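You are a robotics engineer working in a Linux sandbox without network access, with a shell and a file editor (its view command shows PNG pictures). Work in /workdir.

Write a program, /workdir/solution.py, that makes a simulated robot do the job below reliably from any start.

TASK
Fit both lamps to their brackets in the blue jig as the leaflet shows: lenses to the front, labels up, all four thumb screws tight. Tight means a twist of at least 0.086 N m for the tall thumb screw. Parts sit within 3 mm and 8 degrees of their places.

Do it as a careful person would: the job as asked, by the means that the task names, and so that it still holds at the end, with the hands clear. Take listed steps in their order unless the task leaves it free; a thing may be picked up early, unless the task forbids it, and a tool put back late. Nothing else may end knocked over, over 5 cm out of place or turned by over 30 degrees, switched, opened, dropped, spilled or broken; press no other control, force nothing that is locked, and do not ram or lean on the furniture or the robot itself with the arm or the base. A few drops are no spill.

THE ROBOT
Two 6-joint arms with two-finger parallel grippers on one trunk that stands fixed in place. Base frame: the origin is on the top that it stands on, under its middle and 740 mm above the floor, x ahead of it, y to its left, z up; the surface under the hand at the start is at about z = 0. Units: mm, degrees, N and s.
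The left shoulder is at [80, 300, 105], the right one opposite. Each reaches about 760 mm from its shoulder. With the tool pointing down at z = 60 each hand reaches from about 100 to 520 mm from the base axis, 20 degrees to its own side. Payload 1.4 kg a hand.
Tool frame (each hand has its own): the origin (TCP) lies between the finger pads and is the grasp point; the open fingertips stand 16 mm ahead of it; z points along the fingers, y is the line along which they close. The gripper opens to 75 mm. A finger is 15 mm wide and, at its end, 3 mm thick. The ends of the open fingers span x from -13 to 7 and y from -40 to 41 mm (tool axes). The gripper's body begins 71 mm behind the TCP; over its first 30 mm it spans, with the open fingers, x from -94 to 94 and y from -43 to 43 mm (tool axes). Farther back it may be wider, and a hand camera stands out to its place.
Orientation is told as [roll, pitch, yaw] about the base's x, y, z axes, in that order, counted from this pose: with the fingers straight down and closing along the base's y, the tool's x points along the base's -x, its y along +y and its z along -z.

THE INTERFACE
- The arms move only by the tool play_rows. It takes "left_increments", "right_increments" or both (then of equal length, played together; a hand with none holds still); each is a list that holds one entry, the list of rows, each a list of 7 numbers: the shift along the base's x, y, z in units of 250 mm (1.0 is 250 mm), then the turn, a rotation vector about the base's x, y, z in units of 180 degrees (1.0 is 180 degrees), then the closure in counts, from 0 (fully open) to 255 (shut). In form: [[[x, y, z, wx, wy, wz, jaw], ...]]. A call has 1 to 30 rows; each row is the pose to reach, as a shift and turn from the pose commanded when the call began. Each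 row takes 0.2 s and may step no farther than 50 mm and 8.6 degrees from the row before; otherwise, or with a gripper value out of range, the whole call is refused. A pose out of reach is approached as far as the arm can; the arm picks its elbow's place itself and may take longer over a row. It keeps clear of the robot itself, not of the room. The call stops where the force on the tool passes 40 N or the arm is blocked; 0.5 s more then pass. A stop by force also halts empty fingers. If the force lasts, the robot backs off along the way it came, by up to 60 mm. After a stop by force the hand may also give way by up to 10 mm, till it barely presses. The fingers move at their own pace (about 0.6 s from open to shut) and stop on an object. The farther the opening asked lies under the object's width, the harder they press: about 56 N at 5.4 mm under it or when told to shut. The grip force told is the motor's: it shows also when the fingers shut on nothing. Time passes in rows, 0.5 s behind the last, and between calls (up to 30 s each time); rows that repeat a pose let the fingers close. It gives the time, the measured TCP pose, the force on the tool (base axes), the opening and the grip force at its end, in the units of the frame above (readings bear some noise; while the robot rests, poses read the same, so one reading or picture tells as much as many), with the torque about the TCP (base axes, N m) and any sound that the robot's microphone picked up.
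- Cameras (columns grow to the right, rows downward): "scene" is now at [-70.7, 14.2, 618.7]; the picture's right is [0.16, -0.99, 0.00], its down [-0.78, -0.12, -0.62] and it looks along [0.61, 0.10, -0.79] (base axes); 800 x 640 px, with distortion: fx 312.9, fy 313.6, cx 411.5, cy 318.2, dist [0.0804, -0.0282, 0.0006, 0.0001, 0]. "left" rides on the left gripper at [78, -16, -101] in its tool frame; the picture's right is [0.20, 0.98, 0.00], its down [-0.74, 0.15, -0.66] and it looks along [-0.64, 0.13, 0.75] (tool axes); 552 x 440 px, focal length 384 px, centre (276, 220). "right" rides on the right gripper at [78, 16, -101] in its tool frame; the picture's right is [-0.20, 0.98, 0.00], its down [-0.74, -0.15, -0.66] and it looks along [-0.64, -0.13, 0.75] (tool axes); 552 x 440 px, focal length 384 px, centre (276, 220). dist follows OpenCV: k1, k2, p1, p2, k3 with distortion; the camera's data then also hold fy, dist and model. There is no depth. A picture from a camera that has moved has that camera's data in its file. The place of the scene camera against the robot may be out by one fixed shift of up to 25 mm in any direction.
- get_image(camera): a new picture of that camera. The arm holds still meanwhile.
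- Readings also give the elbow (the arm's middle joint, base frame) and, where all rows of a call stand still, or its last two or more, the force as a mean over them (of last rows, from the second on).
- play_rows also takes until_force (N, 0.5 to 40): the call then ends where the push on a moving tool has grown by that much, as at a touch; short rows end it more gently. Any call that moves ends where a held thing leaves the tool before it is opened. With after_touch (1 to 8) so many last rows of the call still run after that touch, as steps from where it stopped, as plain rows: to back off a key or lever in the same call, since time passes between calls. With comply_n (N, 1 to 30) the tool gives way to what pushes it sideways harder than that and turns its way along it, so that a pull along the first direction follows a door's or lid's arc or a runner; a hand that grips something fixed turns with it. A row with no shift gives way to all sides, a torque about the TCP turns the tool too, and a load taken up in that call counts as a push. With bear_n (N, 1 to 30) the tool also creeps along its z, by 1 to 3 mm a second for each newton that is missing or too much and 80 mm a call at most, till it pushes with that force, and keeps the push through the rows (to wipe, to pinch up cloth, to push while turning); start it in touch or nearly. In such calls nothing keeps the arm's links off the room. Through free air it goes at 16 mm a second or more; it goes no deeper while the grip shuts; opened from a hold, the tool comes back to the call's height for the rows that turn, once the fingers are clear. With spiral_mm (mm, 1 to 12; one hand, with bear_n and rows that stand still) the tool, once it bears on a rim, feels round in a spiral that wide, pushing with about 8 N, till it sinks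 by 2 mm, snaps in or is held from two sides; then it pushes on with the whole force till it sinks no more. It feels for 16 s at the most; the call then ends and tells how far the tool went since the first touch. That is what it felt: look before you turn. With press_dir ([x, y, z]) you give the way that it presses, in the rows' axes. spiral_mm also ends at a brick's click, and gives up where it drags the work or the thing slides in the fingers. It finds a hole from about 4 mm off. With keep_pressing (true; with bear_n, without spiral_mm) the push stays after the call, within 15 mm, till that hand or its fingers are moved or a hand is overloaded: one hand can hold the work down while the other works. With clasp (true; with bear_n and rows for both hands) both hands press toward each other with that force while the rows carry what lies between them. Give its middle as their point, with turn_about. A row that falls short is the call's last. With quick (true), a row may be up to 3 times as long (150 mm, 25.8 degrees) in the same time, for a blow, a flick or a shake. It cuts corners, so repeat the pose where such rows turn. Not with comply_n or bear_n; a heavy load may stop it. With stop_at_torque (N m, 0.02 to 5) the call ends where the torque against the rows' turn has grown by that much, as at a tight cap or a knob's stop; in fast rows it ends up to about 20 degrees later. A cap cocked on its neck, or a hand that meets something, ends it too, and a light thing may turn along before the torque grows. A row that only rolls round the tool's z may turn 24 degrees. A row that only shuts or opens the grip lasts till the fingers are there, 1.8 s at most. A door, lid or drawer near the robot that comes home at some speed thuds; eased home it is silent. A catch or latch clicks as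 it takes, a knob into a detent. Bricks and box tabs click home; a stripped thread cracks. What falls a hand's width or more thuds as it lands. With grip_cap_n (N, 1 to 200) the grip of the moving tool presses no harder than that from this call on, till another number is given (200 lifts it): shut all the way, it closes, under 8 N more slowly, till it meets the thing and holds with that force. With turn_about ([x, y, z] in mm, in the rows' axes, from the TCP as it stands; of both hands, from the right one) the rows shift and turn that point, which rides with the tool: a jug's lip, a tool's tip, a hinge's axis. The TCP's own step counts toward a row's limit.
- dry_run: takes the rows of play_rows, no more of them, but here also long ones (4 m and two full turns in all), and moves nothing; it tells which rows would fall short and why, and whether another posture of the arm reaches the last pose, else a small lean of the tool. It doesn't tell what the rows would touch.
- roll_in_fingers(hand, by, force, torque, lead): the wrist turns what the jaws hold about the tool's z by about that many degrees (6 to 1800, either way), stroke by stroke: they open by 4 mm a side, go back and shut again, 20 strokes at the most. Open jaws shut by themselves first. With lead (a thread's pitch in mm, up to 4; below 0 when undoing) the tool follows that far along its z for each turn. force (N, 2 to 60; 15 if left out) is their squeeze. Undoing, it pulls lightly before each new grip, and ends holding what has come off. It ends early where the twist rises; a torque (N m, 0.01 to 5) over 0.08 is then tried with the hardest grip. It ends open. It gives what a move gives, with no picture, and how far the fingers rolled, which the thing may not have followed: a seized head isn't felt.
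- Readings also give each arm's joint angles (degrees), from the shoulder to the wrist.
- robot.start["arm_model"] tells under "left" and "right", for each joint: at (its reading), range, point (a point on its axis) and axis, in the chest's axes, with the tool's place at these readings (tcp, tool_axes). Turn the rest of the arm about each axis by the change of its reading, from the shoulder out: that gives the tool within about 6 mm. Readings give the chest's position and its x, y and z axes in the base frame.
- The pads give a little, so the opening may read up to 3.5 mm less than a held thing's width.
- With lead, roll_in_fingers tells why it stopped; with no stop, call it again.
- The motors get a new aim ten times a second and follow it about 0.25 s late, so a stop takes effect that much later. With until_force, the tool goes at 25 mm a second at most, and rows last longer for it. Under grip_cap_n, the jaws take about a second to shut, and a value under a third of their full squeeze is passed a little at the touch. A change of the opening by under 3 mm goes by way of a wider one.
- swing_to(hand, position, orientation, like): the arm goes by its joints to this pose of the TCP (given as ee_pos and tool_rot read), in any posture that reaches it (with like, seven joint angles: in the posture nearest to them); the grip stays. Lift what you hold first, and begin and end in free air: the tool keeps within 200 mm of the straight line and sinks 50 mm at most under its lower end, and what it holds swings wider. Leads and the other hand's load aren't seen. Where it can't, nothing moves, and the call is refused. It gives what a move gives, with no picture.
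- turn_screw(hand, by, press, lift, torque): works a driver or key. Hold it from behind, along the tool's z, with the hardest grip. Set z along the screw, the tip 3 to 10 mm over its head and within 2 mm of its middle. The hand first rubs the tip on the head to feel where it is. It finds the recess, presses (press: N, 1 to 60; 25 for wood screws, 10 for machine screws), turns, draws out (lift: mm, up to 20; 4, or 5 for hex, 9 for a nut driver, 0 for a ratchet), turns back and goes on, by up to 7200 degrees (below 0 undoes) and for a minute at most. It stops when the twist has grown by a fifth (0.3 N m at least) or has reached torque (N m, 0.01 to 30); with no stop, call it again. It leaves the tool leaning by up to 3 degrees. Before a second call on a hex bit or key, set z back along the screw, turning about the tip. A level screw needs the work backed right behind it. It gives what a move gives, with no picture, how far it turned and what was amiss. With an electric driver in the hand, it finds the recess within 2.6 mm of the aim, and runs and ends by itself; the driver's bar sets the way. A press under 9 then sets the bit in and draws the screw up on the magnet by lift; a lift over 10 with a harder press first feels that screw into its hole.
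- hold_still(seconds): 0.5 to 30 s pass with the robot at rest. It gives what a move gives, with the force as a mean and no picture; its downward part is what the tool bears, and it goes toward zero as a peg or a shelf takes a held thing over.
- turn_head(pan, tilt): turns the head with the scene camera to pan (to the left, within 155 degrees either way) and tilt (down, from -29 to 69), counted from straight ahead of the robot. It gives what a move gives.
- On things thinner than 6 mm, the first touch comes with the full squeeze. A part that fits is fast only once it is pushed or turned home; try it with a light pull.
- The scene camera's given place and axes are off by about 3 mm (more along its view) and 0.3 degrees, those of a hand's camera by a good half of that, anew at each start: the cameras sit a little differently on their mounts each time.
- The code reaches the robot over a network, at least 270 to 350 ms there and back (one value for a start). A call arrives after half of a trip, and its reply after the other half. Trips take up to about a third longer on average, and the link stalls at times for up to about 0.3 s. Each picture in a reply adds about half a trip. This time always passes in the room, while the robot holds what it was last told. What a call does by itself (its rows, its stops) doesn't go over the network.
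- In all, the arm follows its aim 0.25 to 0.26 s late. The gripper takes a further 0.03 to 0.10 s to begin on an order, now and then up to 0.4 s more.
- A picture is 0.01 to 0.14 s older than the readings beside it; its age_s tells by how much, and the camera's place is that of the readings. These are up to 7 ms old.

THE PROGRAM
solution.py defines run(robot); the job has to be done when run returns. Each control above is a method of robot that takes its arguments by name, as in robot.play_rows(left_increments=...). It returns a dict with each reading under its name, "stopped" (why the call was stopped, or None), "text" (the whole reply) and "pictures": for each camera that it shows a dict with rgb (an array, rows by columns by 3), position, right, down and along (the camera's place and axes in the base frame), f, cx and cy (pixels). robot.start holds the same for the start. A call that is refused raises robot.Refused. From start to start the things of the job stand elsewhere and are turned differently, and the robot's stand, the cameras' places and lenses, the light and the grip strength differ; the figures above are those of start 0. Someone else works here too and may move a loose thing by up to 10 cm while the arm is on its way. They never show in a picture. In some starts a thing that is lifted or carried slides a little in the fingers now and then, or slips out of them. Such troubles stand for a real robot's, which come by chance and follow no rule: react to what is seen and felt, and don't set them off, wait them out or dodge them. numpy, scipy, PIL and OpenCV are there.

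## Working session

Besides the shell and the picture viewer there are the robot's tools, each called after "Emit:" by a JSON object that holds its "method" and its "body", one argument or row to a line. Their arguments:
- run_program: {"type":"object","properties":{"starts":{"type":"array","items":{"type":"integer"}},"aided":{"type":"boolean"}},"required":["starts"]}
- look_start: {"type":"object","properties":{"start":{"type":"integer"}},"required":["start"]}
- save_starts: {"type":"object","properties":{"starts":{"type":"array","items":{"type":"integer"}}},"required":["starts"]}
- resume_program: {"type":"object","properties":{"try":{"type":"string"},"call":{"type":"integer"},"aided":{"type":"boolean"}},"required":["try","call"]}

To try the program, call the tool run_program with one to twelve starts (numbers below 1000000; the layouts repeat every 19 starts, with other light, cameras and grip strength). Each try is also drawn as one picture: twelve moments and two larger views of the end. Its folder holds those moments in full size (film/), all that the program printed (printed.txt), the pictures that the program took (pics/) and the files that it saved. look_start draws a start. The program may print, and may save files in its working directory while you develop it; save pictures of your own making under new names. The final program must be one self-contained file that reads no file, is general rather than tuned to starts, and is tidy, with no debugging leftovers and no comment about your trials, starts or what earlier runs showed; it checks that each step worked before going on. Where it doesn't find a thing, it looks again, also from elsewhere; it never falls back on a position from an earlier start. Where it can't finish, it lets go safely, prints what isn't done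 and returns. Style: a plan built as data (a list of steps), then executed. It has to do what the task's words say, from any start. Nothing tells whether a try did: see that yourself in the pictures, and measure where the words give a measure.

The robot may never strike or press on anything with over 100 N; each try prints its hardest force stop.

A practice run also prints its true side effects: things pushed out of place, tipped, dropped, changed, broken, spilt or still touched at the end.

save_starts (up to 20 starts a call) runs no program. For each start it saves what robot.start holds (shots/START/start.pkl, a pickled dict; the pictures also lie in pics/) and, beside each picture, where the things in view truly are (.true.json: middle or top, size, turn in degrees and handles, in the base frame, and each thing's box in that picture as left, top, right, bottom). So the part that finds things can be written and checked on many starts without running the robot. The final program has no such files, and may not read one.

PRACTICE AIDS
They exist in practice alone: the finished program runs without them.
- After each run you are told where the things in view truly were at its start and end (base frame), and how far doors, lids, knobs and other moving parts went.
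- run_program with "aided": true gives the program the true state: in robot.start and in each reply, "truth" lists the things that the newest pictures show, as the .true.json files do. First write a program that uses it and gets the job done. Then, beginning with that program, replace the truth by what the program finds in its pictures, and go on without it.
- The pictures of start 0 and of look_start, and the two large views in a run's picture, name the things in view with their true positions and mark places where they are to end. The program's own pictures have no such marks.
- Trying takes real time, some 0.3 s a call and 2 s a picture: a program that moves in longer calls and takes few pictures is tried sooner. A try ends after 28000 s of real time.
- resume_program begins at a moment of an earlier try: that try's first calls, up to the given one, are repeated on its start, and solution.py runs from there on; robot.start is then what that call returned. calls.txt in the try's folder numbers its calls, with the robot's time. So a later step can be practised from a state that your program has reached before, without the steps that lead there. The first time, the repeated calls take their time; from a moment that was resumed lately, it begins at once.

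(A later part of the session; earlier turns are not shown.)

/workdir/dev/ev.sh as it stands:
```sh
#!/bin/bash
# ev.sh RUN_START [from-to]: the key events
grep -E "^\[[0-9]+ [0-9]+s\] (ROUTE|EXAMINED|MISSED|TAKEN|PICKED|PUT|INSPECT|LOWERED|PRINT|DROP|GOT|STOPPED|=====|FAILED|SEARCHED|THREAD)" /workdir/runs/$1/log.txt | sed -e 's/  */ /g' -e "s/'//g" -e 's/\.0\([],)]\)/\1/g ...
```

```bash
cd /workdir
dev/ev.sh 036_start135 200 | sed -n 1,60p; head -5 runs/036_start135/calls.txt | cut -c1-300
```

```text
[14 23s] ===== done get_ready []
[40 100s] ===== done calibrate []
[40 100s] ROUTE BRACKET 3 n12 1.6s take r* (194,-0) tilt0 lean10 c3
[53 139s] TAKEN BRACKET right True [-1.53 0.07 0.96 0.21 0.34 -0.1 ] 0.9
[63 172s] LOWERED True 0 [-0.04 -0.29 1.15 -0.08 -0.27 0.2 ] 
[69 182s] ===== done seat_part [BRACKET, 1]
[69 182s] INSPECT BRACKET 1 True True []
[69 182s] ROUTE BRACKET 4 n24 0.4s take r* (170,204) tilt0 lean20 c3
[83 216s] TAKEN BRACKET right True [ 1.08 0.09 -0.56 0.12 0.53 -0.14] 0.9
[92 246s] LOWERED True 0 [-0.07 0.33 1.13 0.03 -0.38 0.18] 
[98 255s] ===== done seat_part [BRACKET, 0]
[98 255s] INSPECT BRACKET 0 True True []
[98 255s] ROUTE LAMP 20 n6 0.3s take l* (368,108) tilt0 lean40 c14
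[112 292s] TAKEN LAMP left True [-6.81 -0.67 2.04 1.14 6.82 -0.14] 67.8
[122 332s] LOWERED False 0 [ 0.42 -0.04 38.64 0.27 -0.11 0.03] 
[132 368s] LOWERED False -1.5 [-2.38 -0.98 41.06 0.21 -0.12 -0.03] 
[141 401s] LOWERED False 1.5 [ 0.86 -0.86 40.53 -0.22 -0.25 -0.03] 
[141 401s] PRINT Could not put a lamp into the rear bracket: the part does not go into its nest.
[148 420s] INSPECT LAMP 1 False False []
[150 424s] INSPECT BRACKET 1 True True []
[154 432s] INSPECT LAMP 0 False False []
[156 436s] INSPECT BRACKET 0 True True []
[164 469s] STOPPED play_rows: stopped in row 8 (left hand): the held thing left the tool; the commanded pose is now the measured one
[166 472s] PRINT Could not put a lamp into the rear bracket: the left hand was stopped in row 8 (left hand): the held thing left the tool; the commanded pose is now the measured one.
[174 488s] INSPECT LAMP 1 False False []
[176 492s] INSPECT BRACKET 1 True True []
[180 500s] INSPECT LAMP 0 False False []
[182 504s] INSPECT BRACKET 0 True True []
[190 530s] EXAMINED LAMP [411.52 207.74 33.3 ] -> (LAMP, array([409., 210., 32.]), tilt 90 lean 1, False) []
[195 554s] EXAMINED LAMP [251.75 33.9 30.72] -> (LAMP, array([249., 35., 32.]), tilt 159 lean 111, False) []
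[195 554s] ROUTE LAMP 21 n6 0.3s take l* (407,212) tilt1 lean40 c15
[208 600s] TAKEN LAMP left True [-1.83 -0.6 -1.55 -0.15 -0.24 -1.93] 71.2
[217 634s] LOWERED True 0 [ 0.33 1.08 3.04 0.05 -0.64 0.46] 
[223 645s] ===== done seat_part [LAMP, 1]
[223 645s] INSPECT LAMP 1 True True []
[223 645s] ROUTE LAMP 63 n917 5.8s take r (250,35) tilt111 lean24 c7 put r (225,80) tilt98 lean37 c31 take l* (225,80) tilt90 lean45 c22
[238 694s] TAKEN LAMP right False [ 0.46 -0.39 -0.23 2.85 -2.68 1.62] 72.1
[246 720s] PUT LAMP right [225 80 33.3] lean 98 [225.11 79.31 42.78] 
[253 739s] EXAMINED LAMP [224.94 79.01 40.11] -> (LAMP, array([215., 67., 31.]), tilt 162 lean 72, False) []
[253 739s] ROUTE LAMP 12 n5 0.2s take l* (214,66) tilt72 lean42 c10
[266 783s] TAKEN LAMP left True [ 2.73 -0.82 -0.56 1.39 -0.2 -0.56] 71.2
[276 823s] LOWERED True 0 [-1.66 0.15 2.61 -0.31 -0.53 -0.37] 
[282 833s] ===== done seat_part [LAMP, 0]
[282 833s] INSPECT LAMP 0 True True []
[282 833s] ROUTE SCREW 34 n829 24.8s take r* (313,-251) tilt0 lean30 c7 put r* (195,40) tilt0 lean30 c23 take l* (195,40) tilt0 lean30 c2
[295 891s] PICKED right True [-0.25 -0.15 -0.14] 19.2 [ 303.9 -248.18 58.21] lean 1 
[305 924s] PUT SCREW right [195 40 12.5] lean 0 [195.07 40.12 22.05] 
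[310 934s] EXAMINED SCREW [195.08 40.12 18.4 ] -> (SCREW, array([195., 38., 15.]), tilt 0 lean 0, np.False_) []
[310 934s] ROUTE SCREW 4 n24 1.1s take l* (195,38) tilt0 lean30 c2
[326 981s] PICKED left True [1.34 0.37 0.77] 19.6 [189.39 39.34 52.17] lean 1 
[344 1048s] THREAD True (0.5, 0) [ 1.54 -0.26 4.76] 
[425 1382s] ===== done fit_screw [left, 1]
[425 1382s] ROUTE SCREW 33 n829 21.2s take r* (338,-294) tilt0 lean30 c7 put r* (195,40) tilt0 lean30 c23 take l* (195,40) tilt0 lean30 c2
[442 1442s] PICKED right True [ 0.52 -0.24 0.3 ] 19.2 [ 329.55 -292.12 58.56] lean 0 
[451 1474s] PUT SCREW right [195 40 12.5] lean 0 [195.07 40.57 21.35] 
[456 1483s] EXAMINED SCREW [195.09 40.57 17.7 ] -> (SCREW, array([195., 39., 15.]), tilt 0 lean 0, np.False_) []
[456 1483s] ROUTE SCREW 4 n24 0.8s take l* (195,39) tilt0 lean30 c2
[471 1528s] PICKED left True [ 0.9 -0.03 0.52] 19.7 [191.6 37.63 54.98] lean 0 
[487 1589s] THREAD False (0.5, 0) [-1.31 -0.68 18.56] 
[498 1626s] THREAD True (1.7, 0) [ 2.63 -0.73 5.26] 
1 1.3 s turn_head
2 1.7 s get_image
3 3.1 s swing_to
4 5.4 s play_rows
5 9.1 s play_rows
```

```bash
cd /workdir; for r in runs/036_start*; do echo $r; grep LOWERED $r/log.txt | sed -e 's/  */ /g' | cut -c1-90; done; dev/ev.sh 036_start151 200 | sed -n 1,36p
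```

```text
runs/036_start135
[63 172s] LOWERED True 0 [-0.04 -0.29 1.15 -0.08 -0.27 0.2 ] 
[92 246s] LOWERED True 0 [-0.07 0.33 1.13 0.03 -0.38 0.18] 
[122 332s] LOWERED False 0 [ 0.42 -0.04 38.64 0.27 -0.11 0.03] 
[132 368s] LOWERED False -1.5 [-2.38 -0.98 41.06 0.21 -0.12 -0.03] 
[141 401s] LOWERED False 1.5 [ 0.86 -0.86 40.53 -0.22 -0.25 -0.03] 
[217 634s] LOWERED True 0 [ 0.33 1.08 3.04 0.05 -0.64 0.46] 
[276 823s] LOWERED True 0 [-1.66 0.15 2.61 -0.31 -0.53 -0.37] 
runs/036_start136
[95 253s] LOWERED True 0 [-0.26 0.04 2.55 -0.25 -0.48 -0.18] 
[150 401s] LOWERED True 0 [-0.07 0.71 0.94 0.43 -0.22 0.07] 
[179 482s] LOWERED True 0 [ 0.01 -0.88 5.17 -0.42 -0.63 -0.08] 
[205 549s] LOWERED True 0 [-0.58 -0.31 3.21 -0.7 -0.31 -0.11] 
runs/036_start137
[62 158s] LOWERED True 0 [-0.01 -0.98 1.39 -0.54 0.21 -0.27] 
[89 218s] LOWERED False 0 [-1.38 0.54 24. -0.41 -0.26 -0.11] 
[97 237s] LOWERED False -1.5 [-2.09 0.4 24.29 -0.28 -0.31 -0.12] 
[104 254s] LOWERED True 1.5 [ 1.69 -0.89 -0.06 -0.34 -0.49 0.07] 
[130 317s] LOWERED True 0 [-0.27 -1.58 3.55 -0.35 -0.95 -0.25] 
[158 387s] LOWERED True 0 [-1.09 -0.09 2.47 -0.32 0.05 -0.17] 
runs/036_start139
[64 176s] LOWERED True 0 [-0.42 0.64 0.76 0.07 -0.42 -0.06] 
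[93 249s] LOWERED True 0 [-0.28 -0.71 0.37 -0.31 -0.1 0.12] 
[122 330s] LOWERED True 0 [ 0.71 -0.63 2.91 -0.08 -0.22 0.14] 
[152 410s] LOWERED True 0 [-0.39 -0.49 2.66 -0.25 -0.38 -0.2 ] 
runs/036_start140
[63 163s] LOWERED False 0 [-0.19 0.78 21.39 0.12 0.15 -0.17] 
[72 188s] LOWERED True -1.5 [-0.14 -0.57 0.5 0.03 -0.01 -0.26] 
[98 247s] LOWERED True 0 [ 0.41 0.05 1.16 -0.05 -0.29 -0.16] 
[130 334s] LOWERED True 0 [ 0. -0.94 4.95 -0.27 -0.57 -0.21] 
[158 405s] LOWERED True 0 [-1.53 -1.2 1.9 -0.25 0.01 -0.28] 
runs/036_start142
[63 166s] LOWERED True 0 [-0.24 -0.43 6.45 -0.38 -0.32 -0.05] 
[91 235s] LOWERED True 0 [-0.14 -0.62 0.54 0.09 0.11 0.06] 
[120 310s] LOWERED True 0 [ 0.54 0.31 5.16 -0.07 -0.57 0.15] 
[156 414s] LOWERED True 0 [ 0.04 -0.19 2.5 -0.16 -0.7 -0.25] 
runs/036_start143
[63 165s] LOWERED True 0 [ 0.66 -0.12 1.6 -0.25 0.04 0.01] 
[91 232s] LOWERED True 0 [ 0.29 -0.03 0.62 -0.18 0.17 -0.02] 
[120 307s] LOWERED True 0 [-0.12 -0.18 3.16 -0.47 -0.75 0.1 ] 
[150 384s] LOWERED True 0 [-0.87 -0.32 2.47 -0.25 -0.02 -0.27] 
runs/036_start144
[64 167s] LOWERED True 0 [ 0.6 0.46 1.75 -0.31 -0.14 0.09] 
[91 227s] LOWERED True 0 [ 0.34 0.4 0.73 -0.27 -0.1 -0.03] 
[128 323s] LOWERED True 0 [-0.56 -0.48 2.63 -0.39 -0.34 -0.33] 
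[185 489s] LOWERED True 0 [ 1.44 0.55 3.07 0.74 -0.76 -0.82] 
runs/036_start145
[69 181s] LOWERED True 0 [-0.01 0.57 0.62 0.12 -0.11 -0.16] 
[96 245s] LOWERED True 0 [-2.53 -0.08 1.06 0.01 0.33 -0.24] 
[129 334s] LOWERED True 0 [-0.58 -0.47 2.5 -0.27 -0.43 -0.15] 
[161 421s] LOWERED True 0 [-0.35 1.25 1.87 -0.36 -0.13 0.05] 
runs/036_start147
[62 162s] LOWERED True 0 [ 0.41 -0.4 0.38 -0.27 -0.33 -0.05] 
[87 223s] LOWERED True 0 [ 0.31 -0.13 0.99 -0.06 -0.24 0.06] 
[116 293s] LOWERED True 0 [ 0.25 -0.69 2.79 -0.12 -0.04 -0.15] 
[143 360s] LOWERED True 0 [-1.14 -0.69 1.59 -0.37 -0.14 -0.11] 
runs/036_start148
[63 167s] LOWERED True 0 [-3.57 0.67 2.33 -0.31 0.55 -0.18] 
[115 299s] LOWERED True 0 [-0.01 -0.04 0.61 -0.48 -0.01 0.15] 
[148 390s] LOWERED True 0 [-0.89 -0.77 3.47 -0.52 -0.53 -0.25] 
[179 474s] LOWERED True 0 [-0.83 -0.05 1.93 -0.53 -0.12 -0.3 ] 
runs/036_start151
[63 165s] LOWERED True 0 [ 0.2 -0.27 1.8 -0.64 -0.33 -0.2 ] 
[125 328s] LOWERED True 0 [-0.71 0.28 3.15 -1.06 0.35 0. ] 
[158 416s] LOWERED True 0 [-1.28 -0.8 2.4 -0.8 -0.51 -0.28] 
[219 563s] LOWERED True 0 [-0.55 -0.97 3.81 -0.06 -0.25 -0.35] 
[14 22s] ===== done get_ready []
[40 96s] ===== done calibrate []
[40 96s] ROUTE BRACKET 4 n14 0.6s take l* (168,141) tilt0 lean15 c2
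[52 128s] TAKEN BRACKET left True [ 1.19 -0.05 -1.27 -0.17 0.46 0.01] 0.7
[63 165s] LOWERED True 0 [ 0.2 -0.27 1.8 -0.64 -0.33 -0.2 ] 
[69 175s] ===== done seat_part [BRACKET, 1]
[69 175s] INSPECT BRACKET 1 True True []
[69 175s] ROUTE BRACKET 37 n377 2.9s take l (146,251) tilt0 lean10 c10 put l (150,120) tilt0 lean10 c22 take l* (150,120) tilt0 lean15 c2
[82 205s] TAKEN BRACKET left False [-0.44 2.2 1.63 0.57 0.67 0.46] 0.7
[91 226s] PUT BRACKET left [150 120 0.] lean 0 [149.18 120.71 -2.33] 
[98 245s] EXAMINED BRACKET [149.26 120.69 25.87] -> (BRACKET, array([148., 123., 30.]), tilt 1 lean 1, False) []
[98 245s] ROUTE BRACKET 5 n34 0.5s take l* (147,124) tilt1 lean15 c3
[114 293s] TAKEN BRACKET left True [ 0.06 -0 -0.68 -0.26 0.1 0.02] 0.7
[125 328s] LOWERED True 0 [-0.71 0.28 3.15 -1.06 0.35 0 ] 
[131 338s] ===== done seat_part [BRACKET, 0]
[131 338s] INSPECT BRACKET 0 True True []
[131 338s] ROUTE LAMP 5 n4 0.2s take l* (325,163) tilt0 lean25 c3
[148 380s] TAKEN LAMP left True [-0.93 -0.26 0.2 0.04 -0.02 -0.29] 71.3
[158 416s] LOWERED True 0 [-1.28 -0.8 2.4 -0.8 -0.51 -0.28] 
[164 425s] ===== done seat_part [LAMP, 1]
[164 425s] INSPECT LAMP 1 True True []
[164 425s] ROUTE LAMP 5 n5 0.2s take l* (282,275) tilt0 lean20 c2
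[176 448s] TAKEN LAMP left True [-0.78 -0.28 -0.11 0.19 -0.4 0.08] 71.3
[177 451s] STOPPED play_rows: stopped in row 8 (left hand): the held thing left the tool; the commanded pose is now the measured one
[179 453s] PRINT Could not put a lamp into the front bracket: the left hand was stopped in row 8 (left hand): the held thing left the tool; the commanded pose is now the measured one.
[183 459s] INSPECT LAMP 1 True True []
[187 467s] INSPECT LAMP 0 False False []
[189 471s] INSPECT BRACKET 0 True True []
[197 493s] EXAMINED LAMP [294.46 272.19 33.3 ] -> (LAMP, array([283., 274., 33.]), tilt 89 lean 1, False) []
[197 493s] ROUTE LAMP 5 n5 0.2s take l* (280,273) tilt1 lean21 c2
[209 528s] TAKEN LAMP left True [-2.33 -0.31 -0.66 0.27 -0.35 -0.08] 71.3
[219 563s] LOWERED True 0 [-0.55 -0.97 3.81 -0.06 -0.25 -0.35] 
[225 572s] ===== done seat_part [LAMP, 0]
[225 572s] INSPECT LAMP 0 True True []
[225 572s] ROUTE SCREW 19 n24 1.5s take l* (239,-205) tilt0 lean30 c17
[239 602s] PICKED left True [0.02 0.27 0.01] 19.4 [ 241.69 -206.47 60.91] lean 0 
```

```bash
cd /workdir; cat src/a_geom.py src/b_vision.py src/e_find.py
```

```text
"""Fit two lamps to their brackets in the blue jig and tighten the four thumb screws.

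Units are mm, degrees and N. A pose is a 4 x 4 matrix. The hands' readings are off by degrees, so every grasp
and every placing is aimed by fitting solid models of the parts to the hand cameras' pictures.
"""
from collections import Counter, namedtuple
from contextlib import suppress
from itertools import chain, cycle, product

import cv2
import numpy as np
from scipy.optimize import least_squares
from scipy.spatial import ConvexHull
from scipy.spatial.transform import Rotation

# ---------------------------------------------------------------- poses

X, Y, Z = np.eye(3)
inv = np.linalg.inv
norm = np.linalg.norm
DOWN = np.diag([-1.0, 1.0, -1.0, 1.0])
SIDE = {"left": 1, "right": -1}


def unit(v):
    return v / np.maximum(norm(v, axis=-1, keepdims=True), 1e-12)


def shift(*v):
    pose = np.eye(4)
    pose[:3, 3] = np.ravel(v)
    return pose


def turn(axis, degrees=1.0):
    pose = np.eye(4)
    pose[:3, :3] = cv2.Rodrigues(np.radians(np.asarray(axis, float) * degrees))[0]
    return pose


def turn_of(pose):
    """The rotation vector of a pose, in degrees."""
    return Rotation.from_matrix(pose[:3, :3]).as_rotvec(degrees=True)


def apply(pose, points):
    return np.asarray(points, float) @ pose[:3, :3].T + pose[:3, 3]


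def nudged(pose, step):
    """The pose shifted by step[:3] and turned about its own origin by step[3:], in the outer axes."""
    out = turn(step[3:]) @ pose
    out[:3, 3] = pose[:3, 3] + step[:3]
    return out


def gap(pose, origin):
    """The step that nudges origin into pose."""
    return np.r_[pose[:3, 3] - origin[:3, 3], turn_of(pose @ inv(origin))]


def frame(position, x, y, z):
    u, _, vt = np.linalg.svd(np.column_stack([x, y, z]))
    pose = shift(position)
    pose[:3, :3] = u @ vt
    return pose


def tool_pose(position, angles):
    """A pose from a position and the robot's roll, pitch and yaw."""
    return shift(position) @ turn(Z, angles[2]) @ turn(Y, angles[1]) @ turn(X, angles[0]) @ DOWN


def turn_in_place(pose, axis, degrees):
    return nudged(pose, np.r_[0, 0, 0, axis * degrees])


def backed(pose, distance):
    return pose @ shift(-distance * Z)


def heading(pose):
    return np.degrees(np.arctan2(pose[1, 0], pose[0, 0]))


def distance_to_rod(points, a, b):
    along = np.clip((points - a) @ (b - a) / ((b - a) @ (b - a)), 0, 1)
    return norm(points - a - along[:, None] * (b - a), axis=1).min()


def clearance(points, boxes):
    """Each point's distance from the nearest of some boxes, given as (way into its frame, low corner, high corner)."""
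    beyond = np.array([np.abs(apply(into, points) - (low + high) / 2) - (high - low) / 2 for into, low, high in boxes])
    return (norm(np.maximum(beyond, 0), axis=2) + np.minimum(beyond.max(2), 0)).min(0)


def lean(pose):
    return np.degrees(np.arccos(np.clip(pose[2, 2], -1, 1)))


# ---------------------------------------------------------------- fitting solid models to pictures

def box(x0, x1, y0, y1, z0, z1):
    return np.array([[x, y, z] for x in (x0, x1) for y in (y0, y1) for z in (z0, z1)], float)


def flat(outline, axis, at):
    return np.insert(np.array(outline, float), axis, at, 1)


def prism(outline, axis, low, high):
    return np.vstack([flat(outline, axis, low), flat(outline, axis, high)])


def circle(radius, corners=24):
    angle = np.arange(corners) * 2 * np.pi / corners
    return radius * np.column_stack([np.cos(angle), np.sin(angle)])


def oblong(a, b):
    return np.array([[a, b], [-a, b], [-a, -b], [a, -b]], float)


def rounded(a, b, radius):
    arc = circle(radius, 16)
    return np.vstack([np.roll(arc, -4 * k, 0)[:5] + corner for k, corner in enumerate(oblong(a - radius, b - radius))])


def dotted(solid, spacing):
    """Points about spacing apart all over the faces of a box."""
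    low, high = solid.min(0), solid.max(0)
    axes = [np.linspace(a, b, int((b - a) / spacing) + 2) for a, b in zip(low, high)]
    points = np.stack(np.meshgrid(*axes), -1).reshape(-1, 3)
    return points[((points == low) | (points == high)).any(1)]


def both_sides(*solids):
    return [solid * [1, side, 1] for side in (1, -1) for solid in solids]


class Shape:
    """Convex solids of one tone ("blue" or "dark"), and bright marks given as (outline, normal)."""

    def __init__(self, tone, solids, marks=()):
        self.tone, self.solids, self.marks, self.planes = tone, solids, marks, []
        self.corners = np.vstack(solids + [outline for outline, _ in marks])
        self.middle = (self.corners.min(0) + self.corners.max(0)) / 2
        edges, first = [], 0
        for solid in solids:
            hull = ConvexHull(solid)
            normals = hull.equations[:, :3]
            self.planes.append(np.unique(hull.equations.round(5), axis=0))
            for i, (triangle, neighbours) in enumerate(zip(hull.simplices, hull.neighbors)):
                for k, j in enumerate(neighbours):
                    if j > i and normals[i] @ normals[j] < 0.9999:
                        edges.append(np.r_[np.delete(triangle, k) + first, 0, normals[i], normals[j]])
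            first += len(solid)
        for outline, normal in marks:
            for i in range(len(outline)):
                inward = unit(outline.mean(0) - (outline[i] + outline[i - 1]) / 2)
                edges.append(np.r_[first + i, first + (i - 1) % len(outline), 1, normal, inward])
            first += len(outline)
        edges = np.array(edges)
        self.ends, self.is_mark = edges[:, :2].astype(int), edges[:, 2] > 0
        self.face_a, self.face_b = edges[:, 3:6], edges[:, 6:]

    def hides(self, eye, points):
        """Which points lie behind one of the solids, seen from the eye."""
        ways, hidden = unit(eye - points), np.zeros(len(points), bool)
        for planes in self.planes:
            rate = ways @ planes[:, :3].T
            cut = -(points @ planes[:, :3].T + planes[:, 3] + 0.05) / np.where(np.abs(rate) < 1e-9, 1e-9, rate)
            enter = np.maximum(np.where(rate < 0, cut, -1e9).max(1), 0)
            leave = np.minimum(np.where(rate >= 0, cut, 1e9).min(1), norm(eye - points, axis=1))
            hidden |= leave - enter > 0.4
        return hidden

    def edge_points(self, eye, spacing):
        """Visible points on edges: edge numbers, places along them, and which of them lie on a solid's rim."""
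        a, b = self.corners[self.ends.T]
        front_a, front_b = ((eye - a) * self.face_a).sum(1) > 0, ((eye - a) * self.face_b).sum(1) > 0
        rim = (front_a != front_b) & ~self.is_mark
        crease = front_a & ((self.face_a * self.face_b).sum(1) < 0.85) & (self.tone == "blue")
        facing = (unit(eye - a) * self.face_a).sum(1) > 0.3
        chosen = np.flatnonzero(np.where(self.is_mark, facing, rim | crease))
        counts = np.maximum(1, np.round(norm(b - a, axis=1)[chosen] / spacing)).astype(int)
        edge = np.repeat(chosen, counts)
        along = np.concatenate([(np.arange(n) + 0.5) / n for n in counts])[:, None]
        seen = self.is_mark[edge] | ~self.hides(eye, a[edge] + along * (b - a)[edge])
        return edge[seen], along[seen], rim[edge[seen]]


class View:
    """A picture as a pinhole camera would take it, with the camera's reported pose."""

    def __init__(self, picture):
        self.rgb = picture["rgb"]
        self.pose = frame(picture["position"], picture["right"], picture["down"], picture["along"])
        self.focal = np.array([picture["f"], picture.get("fy", picture["f"])], float)
        self.centre = np.array([picture["cx"], picture["cy"]], float)
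        if picture.get("dist") is not None:
            matrix = np.array([[self.focal[0], 0, self.centre[0]], [0, self.focal[1], self.centre[1]], [0, 0, 1]])
            self.rgb = cv2.undistort(self.rgb, matrix, np.array(picture["dist"], float))
        self.smooth = cv2.GaussianBlur(self.rgb.astype(np.float32), (0, 0), 0.8)
        red, green, blue = np.moveaxis(self.smooth, 2, 0)
        self.blueness = (blue - (red + green) / 2) / (red + green + blue + 30)
        self.brightness = np.log(self.smooth.mean(2) + 25)
        self.blocked = np.zeros(self.rgb.shape[:2], bool)

    def pixels(self, points):
        return points[..., :2] / np.maximum(points[..., 2:], 1.0) * self.focal + self.centre

    def rays(self, pixels):
        pixels = np.asarray(pixels, float)
        return unit(np.concatenate([(pixels - self.centre) / self.focal, np.ones(pixels.shape[:-1] + (1,))], -1))

    def cover(self, solids, pose, grow=0):
        """The pixels covered by solids at this pose in the camera's frame."""
        mask = np.zeros(self.rgb.shape[:2], np.uint8)
        for solid in solids:
            points = apply(pose, solid)
            points = points[points[:, 2] > 10]
            if len(points) > 2:
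                outline = cv2.convexHull((np.clip(self.pixels(points), -3000, 3000) * 8).astype(np.int32))
                cv2.fillConvexPoly(mask, outline, 1, shift=3)
        return (cv2.dilate(mask, np.ones((2 * grow + 1,) * 2, np.uint8)) if grow else mask) > 0


def sample(image, pixels):
    pixels = pixels.astype(np.float32)
    return cv2.remap(image, pixels[..., 0], pixels[..., 1], cv2.INTER_LINEAR, borderMode=cv2.BORDER_REPLICATE)


class Edges:
    """A shape's edges as they should appear at a pose, and the picture's edges found across each of them."""

    def __init__(self, view, shape, pose, reach, others=()):
        eye = inv(pose)[:3, 3]
        edge, along, rim = shape.edge_points(eye, min(max(norm(eye), 100), 400) / 100)
        a, b = shape.corners[shape.ends[edge].T]
        points, mark = a + along * (b - a), shape.is_mark[edge]
        across = unit(np.cross(b - a, eye - points))
        bright_side = shape.face_b[edge] + shape.face_a[edge] * ~mark[:, None]
        across *= np.sign((across * bright_side).sum(1, keepdims=True))
        pixels = view.pixels(apply(pose, points))
        tangent = unit(view.pixels(apply(pose, points + 0.01 * unit(b - a))) - pixels)
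        normal = tangent[:, ::-1] * [1, -1]
        normal *= np.sign(((view.pixels(apply(pose, points + 0.01 * across)) - pixels) * normal).sum(1, keepdims=True))
        size = np.array(view.rgb.shape[1::-1])
        inside = (apply(pose, points)[:, 2] > 10) & (pixels > 3).all(1) & (pixels < size - 4).all(1)
        at, beside = (np.clip(p, 0, size - 1).round().astype(int) for p in (pixels, pixels + 2.5 * normal))
        outline = rim & ~view.cover(shape.solids, pose)[beside[:, 1], beside[:, 0]]
        use = inside & ~view.blocked[at[:, 1], at[:, 0]] & (outline | mark | (shape.tone == "blue"))
        for other, where in others:
            to_other = inv(where) @ pose
            use[use] = ~other.hides(apply(to_other, eye), apply(to_other, points[use] + across[use]))
            if other.tone == "dark" == shape.tone:
                use &= mark | ~view.cover(other.solids, where)[beside[:, 1], beside[:, 0]]
        self.view, self.edge, self.along = view, edge[use], along[use]
        self.points, self.pixels, self.normal = points[use], pixels[use], normal[use]
        self.signed = (outline | mark)[use]
        if use.any():
            self._search(shape.tone, reach)

    def _search(self, tone, reach):
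        steps = np.arange(-np.ceil(reach) - 2, np.ceil(reach) + 2.1, 0.5)
        line = self.pixels[:, None] + self.normal[:, None] * steps[:, None]
        colour, level = sample(self.view.smooth, line), sample(self.view.brightness, line)
        slope = norm(colour[:, 2:] - colour[:, :-2], axis=2)
        before, here, after = slope[:, 1:-3], slope[:, 2:-2], slope[:, 3:-1]
        peak = (here >= before) & (here > after)
        self.offsets = steps[3:-3] + 0.25 * peak * (before - after) / np.minimum(before - 2 * here + after, -1e-6)
        if tone == "blue":
            blue = sample(self.view.blueness, line)
            contrast = (blue[:, :-6] - blue[:, 6:]) / 0.12
            contrast = np.where(self.signed[:, None], contrast, here / 12 * (blue[:, 3:-3] > 0.12))
        else:
            contrast = (level[:, 6:] - level[:, :-6]) / 0.25
        self.strength = peak * np.clip(contrast, 0, 1) ** 2

    def match(self, pose, width):
        """Each point's distance from its edge in pixels, its weight, and the distance's slopes by a nudge."""
        points = apply(pose, self.points)
        moved = ((self.view.pixels(points) - self.pixels) * self.normal).sum(1)
        errors = moved[:, None] - self.offsets
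        belief = self.strength * np.exp(-0.5 * (errors / width) ** 2)
        total = belief.sum(1)
        rate = self.normal * self.view.focal / points[:, 2:]
        rate = np.column_stack([rate, -(rate * points[:, :2]).sum(1) / points[:, 2]])
        slopes = np.column_stack([rate, np.radians(np.cross(points - pose[:3, 3], rate))])
        return (belief * errors).sum(1) / (total + 1e-9), total / (total + 0.15), slopes


class Fit:
    """A shape's pose in the camera's frame, drawn from a guess onto the picture's edges.

    doubt is the guess's covariance; reach is how many pixels it may be off; others are (shape, pose) in the way.
    """

    def __init__(self, view, shape, guess, doubt, reach=8.0, others=()):
        self.pose, self.support, self.share, self.merit, self.information = guess, 0.0, 0.0, 0.0, np.zeros((6, 6))
        prior, width = inv(doubt), reach / 1.5
        for last in [False] * int(np.ceil(np.log(width / 0.8) / np.log(1.5)) + 1) + [True]:
            edges = Edges(view, shape, self.pose, 2.5 * width + 1, others)
            if len(edges.points) < 10:
                return
            for _ in range(5):
                errors, weights, slopes = edges.match(self.pose, width)
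                trust = weights / (4 * width ** 2)
                self.information = slopes.T @ (slopes * trust[:, None])
                pull = slopes.T @ (errors * trust) + prior @ gap(self.pose, guess)
                self.pose = nudged(self.pose, -np.linalg.solve(self.information + prior, pull))
            if last:
                self.support = weights[edges.signed].sum() / 0.87
                self.share = self.support / max(edges.signed.sum(), 1)
                self.merit = (weights * np.exp(-0.5 * (errors / 0.6) ** 2) - 0.4)[edges.signed].sum()
            width = max(width / 1.5, 0.8)


def spread(mm, degrees, axes=np.eye(4)):
    """The covariance of a pose from its likely shifts and turns along the given axes."""
    both = np.kron(np.eye(2), axes[:3, :3])
    return both @ np.diag(np.r_[np.ones(3) * mm, np.ones(3) * degrees] ** 2) @ both.T


def slide(view, shape, pose, likeness, reach):
    """Swing a pose about the camera till the shape covers what looks most like it."""
    mask = view.cover(shape.solids, pose)[::2, ::2]
    if not mask.any():
        return pose
    r = int(reach) // 2
    score = cv2.copyMakeBorder((likeness * ~view.blocked)[::2, ::2].astype(np.float32), r, r, r, r, cv2.BORDER_CONSTANT)
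    score = cv2.matchTemplate(score, mask.astype(np.float32), cv2.TM_CCORR)
    move = (np.array(np.unravel_index(score.argmax(), score.shape))[::-1] - r) * 2
    middle = np.argwhere(mask).mean(0)[::-1] * 2
    return turn(np.degrees(np.cross(view.rays(middle), view.rays(middle + move)))) @ pose


# ---------------------------------------------------------------- finding things that stand on the table

def darkness(view):
    """From 0 to 1, how much each pixel looks like a black part rather than the mat or the jig."""
    red, green, blue = np.moveaxis(view.smooth, 2, 0)
    level = view.smooth.mean(2)
    mat = (green > 1.08 * red) & (green > 1.03 * blue) & ~view.blocked
    ground = np.percentile(level[mat] if mat.sum() > 3000 else level[~view.blocked], 65)
    return np.clip((0.6 - level / ground) / 0.22, 0, 1) * (view.blueness < 0.12)


def blueness(view):
    return np.clip((view.blueness - 0.11) / 0.1, 0, 1)


def paleness(view):
    """1 where a pixel looks like paper, the wall or the screws' holder rather than the mat."""
    red, green, _ = np.moveaxis(view.smooth, 2, 0)
    mat = (green > 1.15 * red) & ~view.blocked
    ground = np.median(red[mat]) if mat.any() else 60.0
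    return ((red > 1.35 * ground) & (red > 0.88 * green)).astype(np.float32)


def on_level(view, pixels, height):
    """Where the rays through pixels meet a level plane."""
    rays, eye = view.rays(pixels) @ view.pose[:3, :3].T, view.pose[:3, 3]
    return eye + rays * (height - eye[2]) / np.minimum(rays[..., 2:], -1e-3)


def search(view, shape, likeness, stances, where):
    """Poses at which the shape's outline matches the picture, as (score, pose), the best first.

    stances are the poses to try, less their place on the table; where tells which places may be tried.
    """
    size, middle = norm(np.ptp(shape.corners, axis=0)), shape.middle
    height, to_camera = apply(stances[0], middle)[2], inv(view.pose)
    seeds = on_level(view, np.argwhere((likeness > 0.5) & ~view.blocked)[:, ::-1], height)
    seeds = seeds[where(seeds) & (norm(seeds - view.pose[:3, 3], axis=1) < 1100)]
    cells, which = np.unique((seeds[:, :2] // (size / 3)), axis=0, return_inverse=True)
    found = []
    for members in (seeds[which.ravel() == k] for k in range(len(cells))):
        seed = members.mean(0)
        centre = apply(to_camera, seed)
        scale = view.focal[0] / centre[2]
        if len(members) < 0.004 * (size * scale) ** 2:
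            continue
        zoom = 40 / (size * scale)
        corner = view.pixels(centre) - 40 / zoom
        warp = np.column_stack([np.eye(2), -corner]) * zoom
        patch, known = (cv2.warpAffine(cv2.blur(image.astype(np.float32), (int(1 / zoom) | 1,) * 2), warp, (80, 80))
                        for image in (likeness * ~view.blocked, ~view.blocked))
        patch += 0.4 * (1 - known)
        for stance in stances:
            pose = shift(seed - apply(stance, middle)) @ stance
            stencil = outline_stencil(view, shape, to_camera @ pose, corner + 12 / zoom, zoom)
            scores = cv2.matchTemplate(patch, stencil, cv2.TM_CCORR)
            move = np.array(np.unravel_index(scores.argmax(), scores.shape))[::-1] - 12
            pose = shift(on_level(view, view.pixels(centre) + move / zoom, height) - seed) @ pose
            found.append((float(scores.max()), pose))
    return sorted((entry for entry in found if where(apply(entry[1], [middle]))[0]), key=lambda entry: -entry[0])


def outline_stencil(view, shape, pose, corner, zoom):
    """Weights that add up to 1 inside the shape's outline and to -1 in a band around it."""
    def drawn(solids):
        mask = np.zeros((112, 112), np.uint8)
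        for solid in solids:
            points = np.clip((view.pixels(apply(pose, solid)) - corner) * zoom * 2 + 0.5, -999, 999)
            cv2.fillConvexPoly(mask, cv2.convexHull((points * 8).astype(np.int32)), 1, shift=3)
        return cv2.resize(mask.astype(np.float32), (56, 56), interpolation=cv2.INTER_AREA)

    eye = inv(pose)[:3, 3]
    whole = drawn(shape.solids)
    marks = drawn([outline for outline, normal in shape.marks if (eye - outline[0]) @ normal > 0])
    band = cv2.dilate(whole, cv2.getStructuringElement(cv2.MORPH_ELLIPSE, (9, 9))) - whole + 0.3 * marks
    inside = whole - marks
    return inside / max(inside.sum(), 1) - band / max(band.sum(), 1)


def apart(found, distance, least):
    """The best of the poses that lie near one another."""
    kept = []
    for score, pose in found:
        if score >= least and all(norm(pose[:2, 3] - other[:2, 3]) > distance for _, other in kept):
            kept.append((score, pose))
    return kept


def headed(pose, headings):
    return [turn_in_place(pose, Z, angle) for angle in headings]
```

```bash
cd /workdir; cat src/g_survey.py; cat dev/ed.py; sed -n 1,200p dev/mock.py
```

```text
# ---------------------------------------------------------------- surveying the table and calibrating the arms

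def on_table(points):
    return (points[:, 0] > 70) & (points[:, 0] < 640) & (np.abs(points[:, 1]) < 580)


def find_jig(cell, view):
    found = search(view, JIG, blueness(view), headed(stance(NEST_TOP), range(-30, 31, 6)), on_table)
    if not found or found[0][0] < 0.6:
        raise Trouble("the jig is not in sight")
    cell.jig = found[0][1]


def find_backdrop(cell, view):
    """For each strip of the table, the x at which the leaflet or the wall begins."""
    xs = np.arange(cell.jig[0, 3] + 190, 800, 3.0)
    grid = np.stack(np.meshgrid(xs, LANES, [0.0]), -1)[:, :, 0]
    pale = sample(paleness(view), view.pixels(apply(inv(view.pose), grid))) > 0.5
    edge = np.where(pale.any(1), xs[pale.argmax(1)], xs[-1])
    cell.backdrop = np.minimum(np.minimum(np.r_[edge[1:], edge[-1]], np.r_[edge[0], edge[:-1]]), edge)


def put_on_its_level(view, screw):
    """Raise a screw onto the white holder if that shows around its head."""
    head = on_level(view, view.pixels(apply(inv(view.pose), screw.pose[:3, 3])), HOLDER_TOP + HEAD_LENGTH / 2)
    ring = view.pixels(apply(inv(view.pose), flat(circle(15) + head[:2], 2, HOLDER_TOP)))
    screw.in_holder = lean(screw.pose) < 10 and sample(paleness(view), ring[None]).mean() > 0.25
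    if screw.in_holder:
        screw.pose = shift(head)


def candidates(cell, view, shape, poses, where):
    """Where a loose part may be in a picture, turned as in one of the poses: (score, pose), the best first."""
    def free(points):
        return on_table(points) & (cell.before_backdrop(points) > -25) & where(points)

    likeness, blocked = darkness(view), view.blocked
    for thing in cell.things:
        if thing.fitted:
            view.blocked = view.blocked | view.cover(thing.shape.solids, inv(view.pose) @ thing.pose, 2)
    found = search(view, shape, likeness, poses, free)
    view.blocked = blocked
    return found


def spot_things(cell, view):
    """The loose parts that a picture shows and that are not known yet."""
    found = []
    for shape, stances in STANCES.items():
        for k, resting in enumerate(stances[:1] if shape is SCREW else stances):
            poses = headed(resting, {SCREW: [0], BRACKET: range(0, 360 if k else 180, 15), LAMP: range(0, 360, 20)}[shape])
            found += [(score - 0.15 * (shape is SCREW) - 0.07 * (k > 0), shape, pose)
                      for score, pose in apart(candidates(cell, view, shape, poses, on_table), 25, 0.5)]
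    things, taken = [], np.zeros_like(view.blocked)
    for thing in cell.things:
        taken |= view.cover(thing.shape.solids, inv(view.pose) @ thing.pose, 3)
    for _, shape, pose in sorted(found, key=lambda entry: -entry[0]):
        mask = view.cover(shape.solids, inv(view.pose) @ pose)
        if (mask & taken).sum() < 0.3 * mask.sum():
            thing = Thing(shape, pose)
            if shape is SCREW:
                put_on_its_level(view, thing)
            thing.doubtful = not thing.in_holder if shape is SCREW else lean(pose) > 5
            things.append(thing)
            taken |= mask
    return things


def survey(cell):
    """Look over the table with the head and list the loose parts anew."""
    for arm in cell.arms.values():
        cell.park(arm)
    view = cell.head_view()
    find_backdrop(cell, view)
    cell.things = [thing for thing in cell.things if thing.on_jig]
    cell.things += spot_things(cell, view)
    cell.sockets += [screw.pose[:2, 3] for screw in cell.loose(SCREW) if screw.in_holder
                     and all(norm(screw.pose[:2, 3] - socket) > 10 for socket in cell.sockets)]


def around(cell, thing, radius):
    """A test for the places near a thing that are not those of another one."""
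    place, others = thing.middle[:2], [other.middle[:2] for other in cell.things if other is not thing and not other.fitted]

    def where(points):
        distance = norm(points[:, :2] - place, axis=1)
        return np.all([distance < radius] + [norm(points[:, :2] - other, axis=1) > np.minimum(distance, 25)
                                             for other in others], axis=0)
    return where


def fit_resting(cell, view, thing, shape, pose, mm):
    """Fit a part that rests on the table, near a pose."""
    tilt = 1.2 * mm if shape is LAMP and lean(pose) > 4 else 0.3 if shape is SCREW else 0.5
    height = 1.3 * mm if shape is SCREW else 1.5
    return cell.sight(view, shape, pose, [mm, mm, height], [tilt, tilt, 1.5 * mm], but=thing)


def see_resting(cell, view, thing, mm):
    """Refine the pose of a thing that rests on the table; tells whether it is there."""
    fit = fit_resting(cell, view, thing, thing.shape, thing.pose, mm)
    there = fit.share > (0.6 if thing.examined else 0.7) and fit.support > (14 if thing.shape is SCREW else 40)
    if there:
        thing.pose = fit.place
    return there


def seek(cell, view, thing):
    """Find a thing in a hand's picture, although it may have been moved; tells whether it rests as expected."""
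    expected = thing.pose
    poses = headed(expected, [0] if thing.examined or thing.shape is SCREW else range(-45, 46, 15))
    found = apart(candidates(cell, view, thing.shape, poses, around(cell, thing, 40 if thing.examined else 150)), 25, 0.3)
    for _, thing.pose in sorted(found, key=lambda entry: norm((entry[1] - expected)[:2, 3])):
        if see_resting(cell, view, thing, 5):
            return True
    thing.pose = expected
    return False


def shank_merit(view, pose):
    """What speaks for or against a screw's pose in which its bright shank would show against the head."""
    if unit(view.pose[:3, 3] - pose[:3, 3]) @ pose[:3, 2] > -0.4:
        return 0.0
    shank = view.pixels(apply(inv(view.pose) @ pose, np.outer([-7, -8, -9, -10], Z)))
    return 12 * (0.65 - sample(darkness(view), shank[None]).mean())


def recognise(cell, views, thing):
    """The shape and the pose that best explain some pictures of a thing's place; None if nothing is there."""
    where, seen = around(cell, thing, 110), []
    for (shape, stances), view in product(STANCES.items(), views):
        for resting in stances:
            upright_screw = shape is SCREW and abs(resting[2, 2]) > 0.99
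            poses = headed(resting, [0] if upright_screw else range(0, 360, 20))
            seen += [(score, view, Thing(shape, pose)) for score, pose in candidates(cell, view, shape, poses, where)]
    if not seen:
        return None
    place = max(seen, key=lambda entry: entry[0] - 0.002 * norm(entry[2].middle - thing.middle))[2].middle
    guesses = {shape: {} for shape in STANCES}
    for score, view, guess in sorted(seen, key=lambda entry: entry[0]):
        if norm((guess.middle - place)[:2]) < (20 if guess.shape is SCREW else 45):
            guesses[guess.shape].setdefault(guess.pose[:3, :3].round(3).tobytes(), {})[view] = score, guess.pose
    best = 0.0, None
    for shape, attitudes in guesses.items():
        ranked = sorted(attitudes.values(), key=lambda sightings: -sum(score for score, _ in sightings.values()))
        for sightings in ranked[:40 if shape is SCREW else 12]:
            order = sorted(views, key=lambda view: -sightings.get(view, (0,))[0])
            pose, merit, share = sightings[order[0]][1], 0.0, 0.0
            for view in order:
                fit = fit_resting(cell, view, thing, shape, pose, 4 if shape is SCREW else 6)
                pose, share = fit.place, share + fit.share / len(views)
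                merit += fit.merit + 0.15 * fit.support + (shank_merit(view, pose) if shape is SCREW else 0)
            if share > 0.55 and merit > best[0]:
                best = merit, (shape, pose)
    return best[1]


def upper_face(view, pose):
    """What shows on the face where a lamp's pose has its label: one of FACES, or None if that is out of sight."""
    face = inv(view.pose) @ pose @ shift(LAMP_HALF_HEIGHT * Z)

    def seen(image, *grid):
        return sample(image, view.pixels(apply(face, [list(product(*grid, [0.5]))])))[0]

    if unit(inv(face)[:3, 3])[2] < 0.22 or seen(np.pad(view.blocked[2:-2, 2:-2], 2, constant_values=1) * 1.0,
                                                (-5, 0, 5), (-10, 0, 10)).mean() > 0.2:
        return None
    red, green, blue = seen(view.smooth, range(-7, 8), range(-7, 8)).T
    yellowness = (red - blue) / (red + green + blue + 30)
    if np.percentile(yellowness, 95) - np.median(yellowness) > 0.055:
        return "thread"
    on, beside = (seen(view.brightness, xs, range(-10, 11, 4)) for xs in ((-3, 0, 2.5), (-10, 9)))
    return "label" if on.mean() - np.median(beside) > 0.22 else "blank"


def find_roll(cell, views, lamp):
    """Turn a lamp's pose about the lens's axis so that it has each face where that shows, from as many views as it takes."""
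    votes = np.zeros(4)
    for count, view in enumerate(views):
        fit = fit_resting(cell, view, lamp, LAMP, lamp.pose, 5)
        for k in range(4 * (fit.share > 0.5)):
            seen = upper_face(view, fit.place @ turn(X, 90 * k))
            votes += [seen == FACES[k - roll] for roll in range(4)]
        if count and (votes == votes.max()).sum() == 1:
            break
    lamp.pose = lamp.pose @ turn(X, 90 * votes.argmax())


def facing(arm, place, pitch, yaw=0.0):
    """The attitude of a hand that points from its arm's base toward a place."""
    return tool_pose(0 * X, (0, pitch, yaw + np.degrees(np.arctan2(*(place[:2] - arm.base)[::-1]))))


def examine(cell, thing):
    """Look at a thing closely from two sides, to learn what it is and how it rests; forget it if it is not there."""
    if thing.on_jig:
        raise Trouble("the part has shifted on the jig")
    arm = min(cell.arms.values(), key=lambda arm: abs(norm(thing.middle[:2] - arm.base) - 330))
    cell.park(cell.other(arm))
    arm.open_to(75)
    pitch, distance = (-30, 175) if thing.shape is SCREW else (-15, 205)
    variation = next(cell.variations)
    views = [cell.look_at(arm, thing.middle, facing(arm, thing.middle, pitch, yaw + variation), distance) for yaw in (-40, 40)]
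    found = recognise(cell, views, thing)
    if found is None:
        cell.things.remove(thing)
        return
    shape, pose = found
    thing.doubtful = shape is SCREW and (thing.shape is not SCREW or norm(pose[:3, 3] - thing.middle) > 40)
    thing.shape, thing.pose, thing.in_holder, thing.examined = shape, pose, False, True
    if shape is SCREW:
        put_on_its_level(views[-1], thing)
    if shape is LAMP:
        more = (cell.look_at(arm, thing.middle, facing(arm, thing.middle, -30, yaw), 205) for yaw in (75, 0, -75))
        find_roll(cell, chain(views, more), thing)


def search_table(cell, shape):
    """Look for a missing part: from other points of view, and among the things taken for something else."""
    def views():
        for arm in cell.arms.values():
            cell.park(arm)
        for pan in (5, 45, -35):
            yield cell.head_view(pan)
        for arm in cell.arms.values():
            for x, y in ((430, 330), (430, 90), (270, 60), (160, 60), (250, 420)):
                place = np.array([x, y * arm.side, 0.0])
                yield cell.look_at(arm, place, facing(arm, place, 5), 320)
            cell.park(arm)

    for view in views():
        cell.things += spot_things(cell, view)
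        for thing in list(cell.things):
            if not (cell.loose(shape) or thing.fitted or thing.examined or thing.in_holder):
                examine(cell, thing)
        if cell.loose(shape):
            return
    raise Trouble("no such part is in sight")


def get_ready(cell):
    """Find the jig, clear the head's view and find how the hand cameras sit."""
    find_jig(cell, cell.head_view())
    for arm in cell.arms.values():
        arm.sync()
        arm.move(shift(-70, 0, 90) @ turn_in_place(arm.pose, Y, -15), pace=25)
        cell.park(arm)
        if arm.find_mount() < 0.6:
            raise Trouble(f"the {arm.hand} camera does not show its fingers well")
    survey(cell)


def from_side(arm, roll, dip):
    """The tool's attitude for work on a screw of its own side: dipped below its axis and rolled about it."""
    toward = -arm.side * Y
    return frame(np.zeros(3), -Z, np.cross(toward, -Z), toward) @ turn(Z, arm.side * roll) @ turn(Y, dip)


def calibrate(cell):
    """Look at the jig from several postures, and find from that each joint's offset and the jig's true place."""
    rough, sightings = cell.jig, []

    def unpack(values):
        return {"left": values[:6], "right": values[6:12]}, nudged(rough, np.r_[values[12:15], 0, 0, values[15]])

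    def errors(values):
        offsets, jig = unpack(values)
        terms = [values / np.r_[[1.3] * 12, 20, 20, 1, 5]]
        for arm, joints, seen, weights in sightings:
            terms.append(weights @ gap(seen, inv(arm.told.pose(joints + offsets[arm.hand]) @ arm.mount) @ jig))
        return np.concatenate(terms)

    values = np.zeros(16)
    for arm in cell.arms.values():
        stands = [(0, tool_pose(0 * X, (0, -20, -35 * arm.side)), 250), (1, tool_pose(0 * X, (0, -25, 0)), 215),
                  (1, from_side(arm, 40, 55), 215), (0, from_side(arm, -10, 52), 215),
                  (0, tool_pose(0 * X, (0, -5, 10 * arm.side)), 195)]
        for number, attitude, distance in stands:
            view = cell.look_at(arm, cell.nest(number)[:3, 3] + 8 * Z, attitude, distance)
            guess = slide(view, JIG, inv(view.pose) @ cell.jig, blueness(view) - 0.4, 100)
            guesses = [shift(guess[:3, 3] * scale) @ guess for scale in (0, 0.05, -0.05)]
            fit = max((Fit(view, JIG, guess, spread(10, 3), 16) for guess in guesses), key=lambda f: f.support)
            if fit.share > 0.7:
                doubt = inv(fit.information + inv(spread(10, 3))) + spread(1.0, 0.25)
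                sightings.append((arm, arm.joints, fit.pose, np.linalg.cholesky(inv(doubt)).T))
                values = least_squares(errors, values, loss="soft_l1", f_scale=2.0).x
                offsets, cell.jig = unpack(values)
                for each in cell.arms.values():
                    each.correct(offsets[each.hand])
        cell.park(arm)
        if sum(sighting[0] is arm for sighting in sightings) < 3:
            raise Trouble(f"the {arm.hand} camera did not find the jig")
    view = cell.head_view()
    guess = slide(view, JIG, inv(view.pose) @ cell.jig, blueness(view) - 0.4, 24)
    guess = shift(guess[:3, 3]) @ shift(-(inv(view.pose) @ cell.jig)[:3, 3]) @ inv(view.pose) @ cell.jig
    cell.head_shift += cell.jig[:3, 3] - (view.pose @ Fit(view, JIG, guess, spread(12, 0.3), 4).pose)[:3, 3]
    survey(cell)


def sub(f,a,b,n=1):
    s=open(f).read(); assert s.count(a)>=1,(f,a)
    if n==1: assert s.count(a)==1,(f,a,s.count(a))
    open(f,'w').write(s.replace(a,b))
def between(f,a,b,new):
    s=open(f).read(); i=s.index(a); j=s.index(b,i) if b else len(s); open(f,'w').write(s[:i]+new+s[j:])
# kinematic mock: smoke test of the whole plan without vision
from t_reach import *
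class Mock:
    class Refused(Exception): pass
    def __init__(s,start):
        s.start=start; s.state={k:v for k,v in start.items() if k!='pictures'}; s.calls=0; s.rows=0
        s.ch={h:Chain(start,h) for h in SIDE}
        s.P={h:tool_pose(start[h+'_ee_pos'],start[h+'_tool_rot']) for h in SIDE}
        s.q={h:s.ch[h].solve(s.P[h],np.array(start[h+'_joint angles'])[JOINTS])[0] for h in SIDE}
        s.tq=0
    def reply(s,stopped=None):
        s.calls+=1; o=dict(s.state,stopped=stopped,text=stopped or '')
        for h,P in s.P.items():
            o[h+'_ee_pos']=list(P[:3,3]); o[h+'_tool_rot']=list(Rotation.from_matrix((P@inv(DOWN))[:3,:3]).as_euler('xyz',degrees=True)); o[h+'_joint angles']=list(np.insert(s.q[h],2,0))
        return o
    def play_rows(s,stop_at_torque=None,**k):
        (n,(rows,)),=k.items(); h=n.split('_')[0]; P0=last=s.P[h]; assert 1<=len(rows)<=30
        for r in rows:
            P=nudged(P0,np.array(r[:6])*np.repeat([250,180],3)); g=gap(P,last); assert norm(g[:3])<=50 and norm(g[3:])<=8.6,g; assert 0<=r[6]<=255
            last=P; s.q[h],miss=s.ch[h].solve(P,s.q[h]); s.rows+=1
            if miss>1: print('MISS',h,miss,s.q[h])
        s.P[h]=last; s.state[h+'_opening']=75*(1-r[6]/255) if r[6]<255 else 50
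        if stop_at_torque:
            s.tq+=1
            if s.tq%20>15: return s.reply('stopped: torque; the commanded pose is now the measured one')
        return s.reply()
    def swing_to(s,**k): return s.reply()
    def hold_still(s,**k): return s.reply()
def mockcell(st,seated=False):
    cell=truecell(st,seated); m=Mock(cell.robot.start); cell.robot=m
    for a in cell.arms.values(): a.robot=m; a.look=lambda:None
    return cell
class _F: share=1; support=99
def _sight(s,view,shape,pose,*a,**k): f=_F(); f.place=pose; return f
Cell.sight=_sight; seek=lambda cell,view,thing,*a:True; holds=lambda a,s:True; survey=lambda *a,**k:None
NM={LAMP:'lamp',BRACKET:'bracket',SCREW:'screw'}
def examine(cell,th):
    th.doubtful=False; th.examined=True
    k=int(np.argmax([S[2,:3]@th.pose[2,:3] if th.shape is not SCREW else -abs(lean(S)-lean(th.pose)) for S in STANCES[th.shape]])); S=STANCES[th.shape][k]
    if th.shape is SCREW: P=S if k in(0,3) else turn(Z,np.degrees(np.arctan2(th.pose[1,2],th.pose[0,2])))@S
    else: P=turn(Z,heading(th.pose@inv(S)))@S
    th.pose=shift(*th.pose[:2,3],0)@P
Screwing.place=lambda s:np.zeros(3); Screwing.twist=lambda s:0.3*(s.turned>1700)
import lib; COMPLIANCE*=0; SAG*=0; FRICTION*=0
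Arm.feel_down=lambda s,g,t:g
_ph=lib.plan_handling
def plan_handling(cell,things,use):
    t0=time.time(); w=_ph(cell,things,use); out=''
    for e in w.route:
        a,g,P=w.poses(e); T=P@g.pose
        out+=f" {'take' if e[0]==TAKE else 'put'} {a.hand[0]}{'*' if g.working else ''} ({P[0,3]:.0f},{P[1,3]:.0f}) tilt{lean(P):.0f} lean{180-lean(T):.0f} c{w.costs[e]:.0f}"
    if V and (len(w.route)>1 or w.total>12 or V>1): print('   ',NM[w.thing.shape],f'{w.total:.0f} n{w.weighed.sum()} {time.time()-t0:.1f}s',out,flush=True)
    return w
V=1
def upper_face(v,p): return 'label'
for n in ('upper_face','seek','holds','survey','examine','plan_handling'): setattr(lib,n,globals()[n])
if __name__=='__main__':
  for st in eval(sys.argv[1]):
    cell=mockcell(st); t0=time.time(); clear_hands(cell)
    for title,step in PLAN[2:]:
        try: step[0](cell,*step[1:])
        except Trouble as e: print(st,'TROUBLE',title,e); break
    print(st,'calls',cell.robot.calls,'rows',cell.robot.rows,f'{time.time()-t0:.0f}s',flush=True)
```

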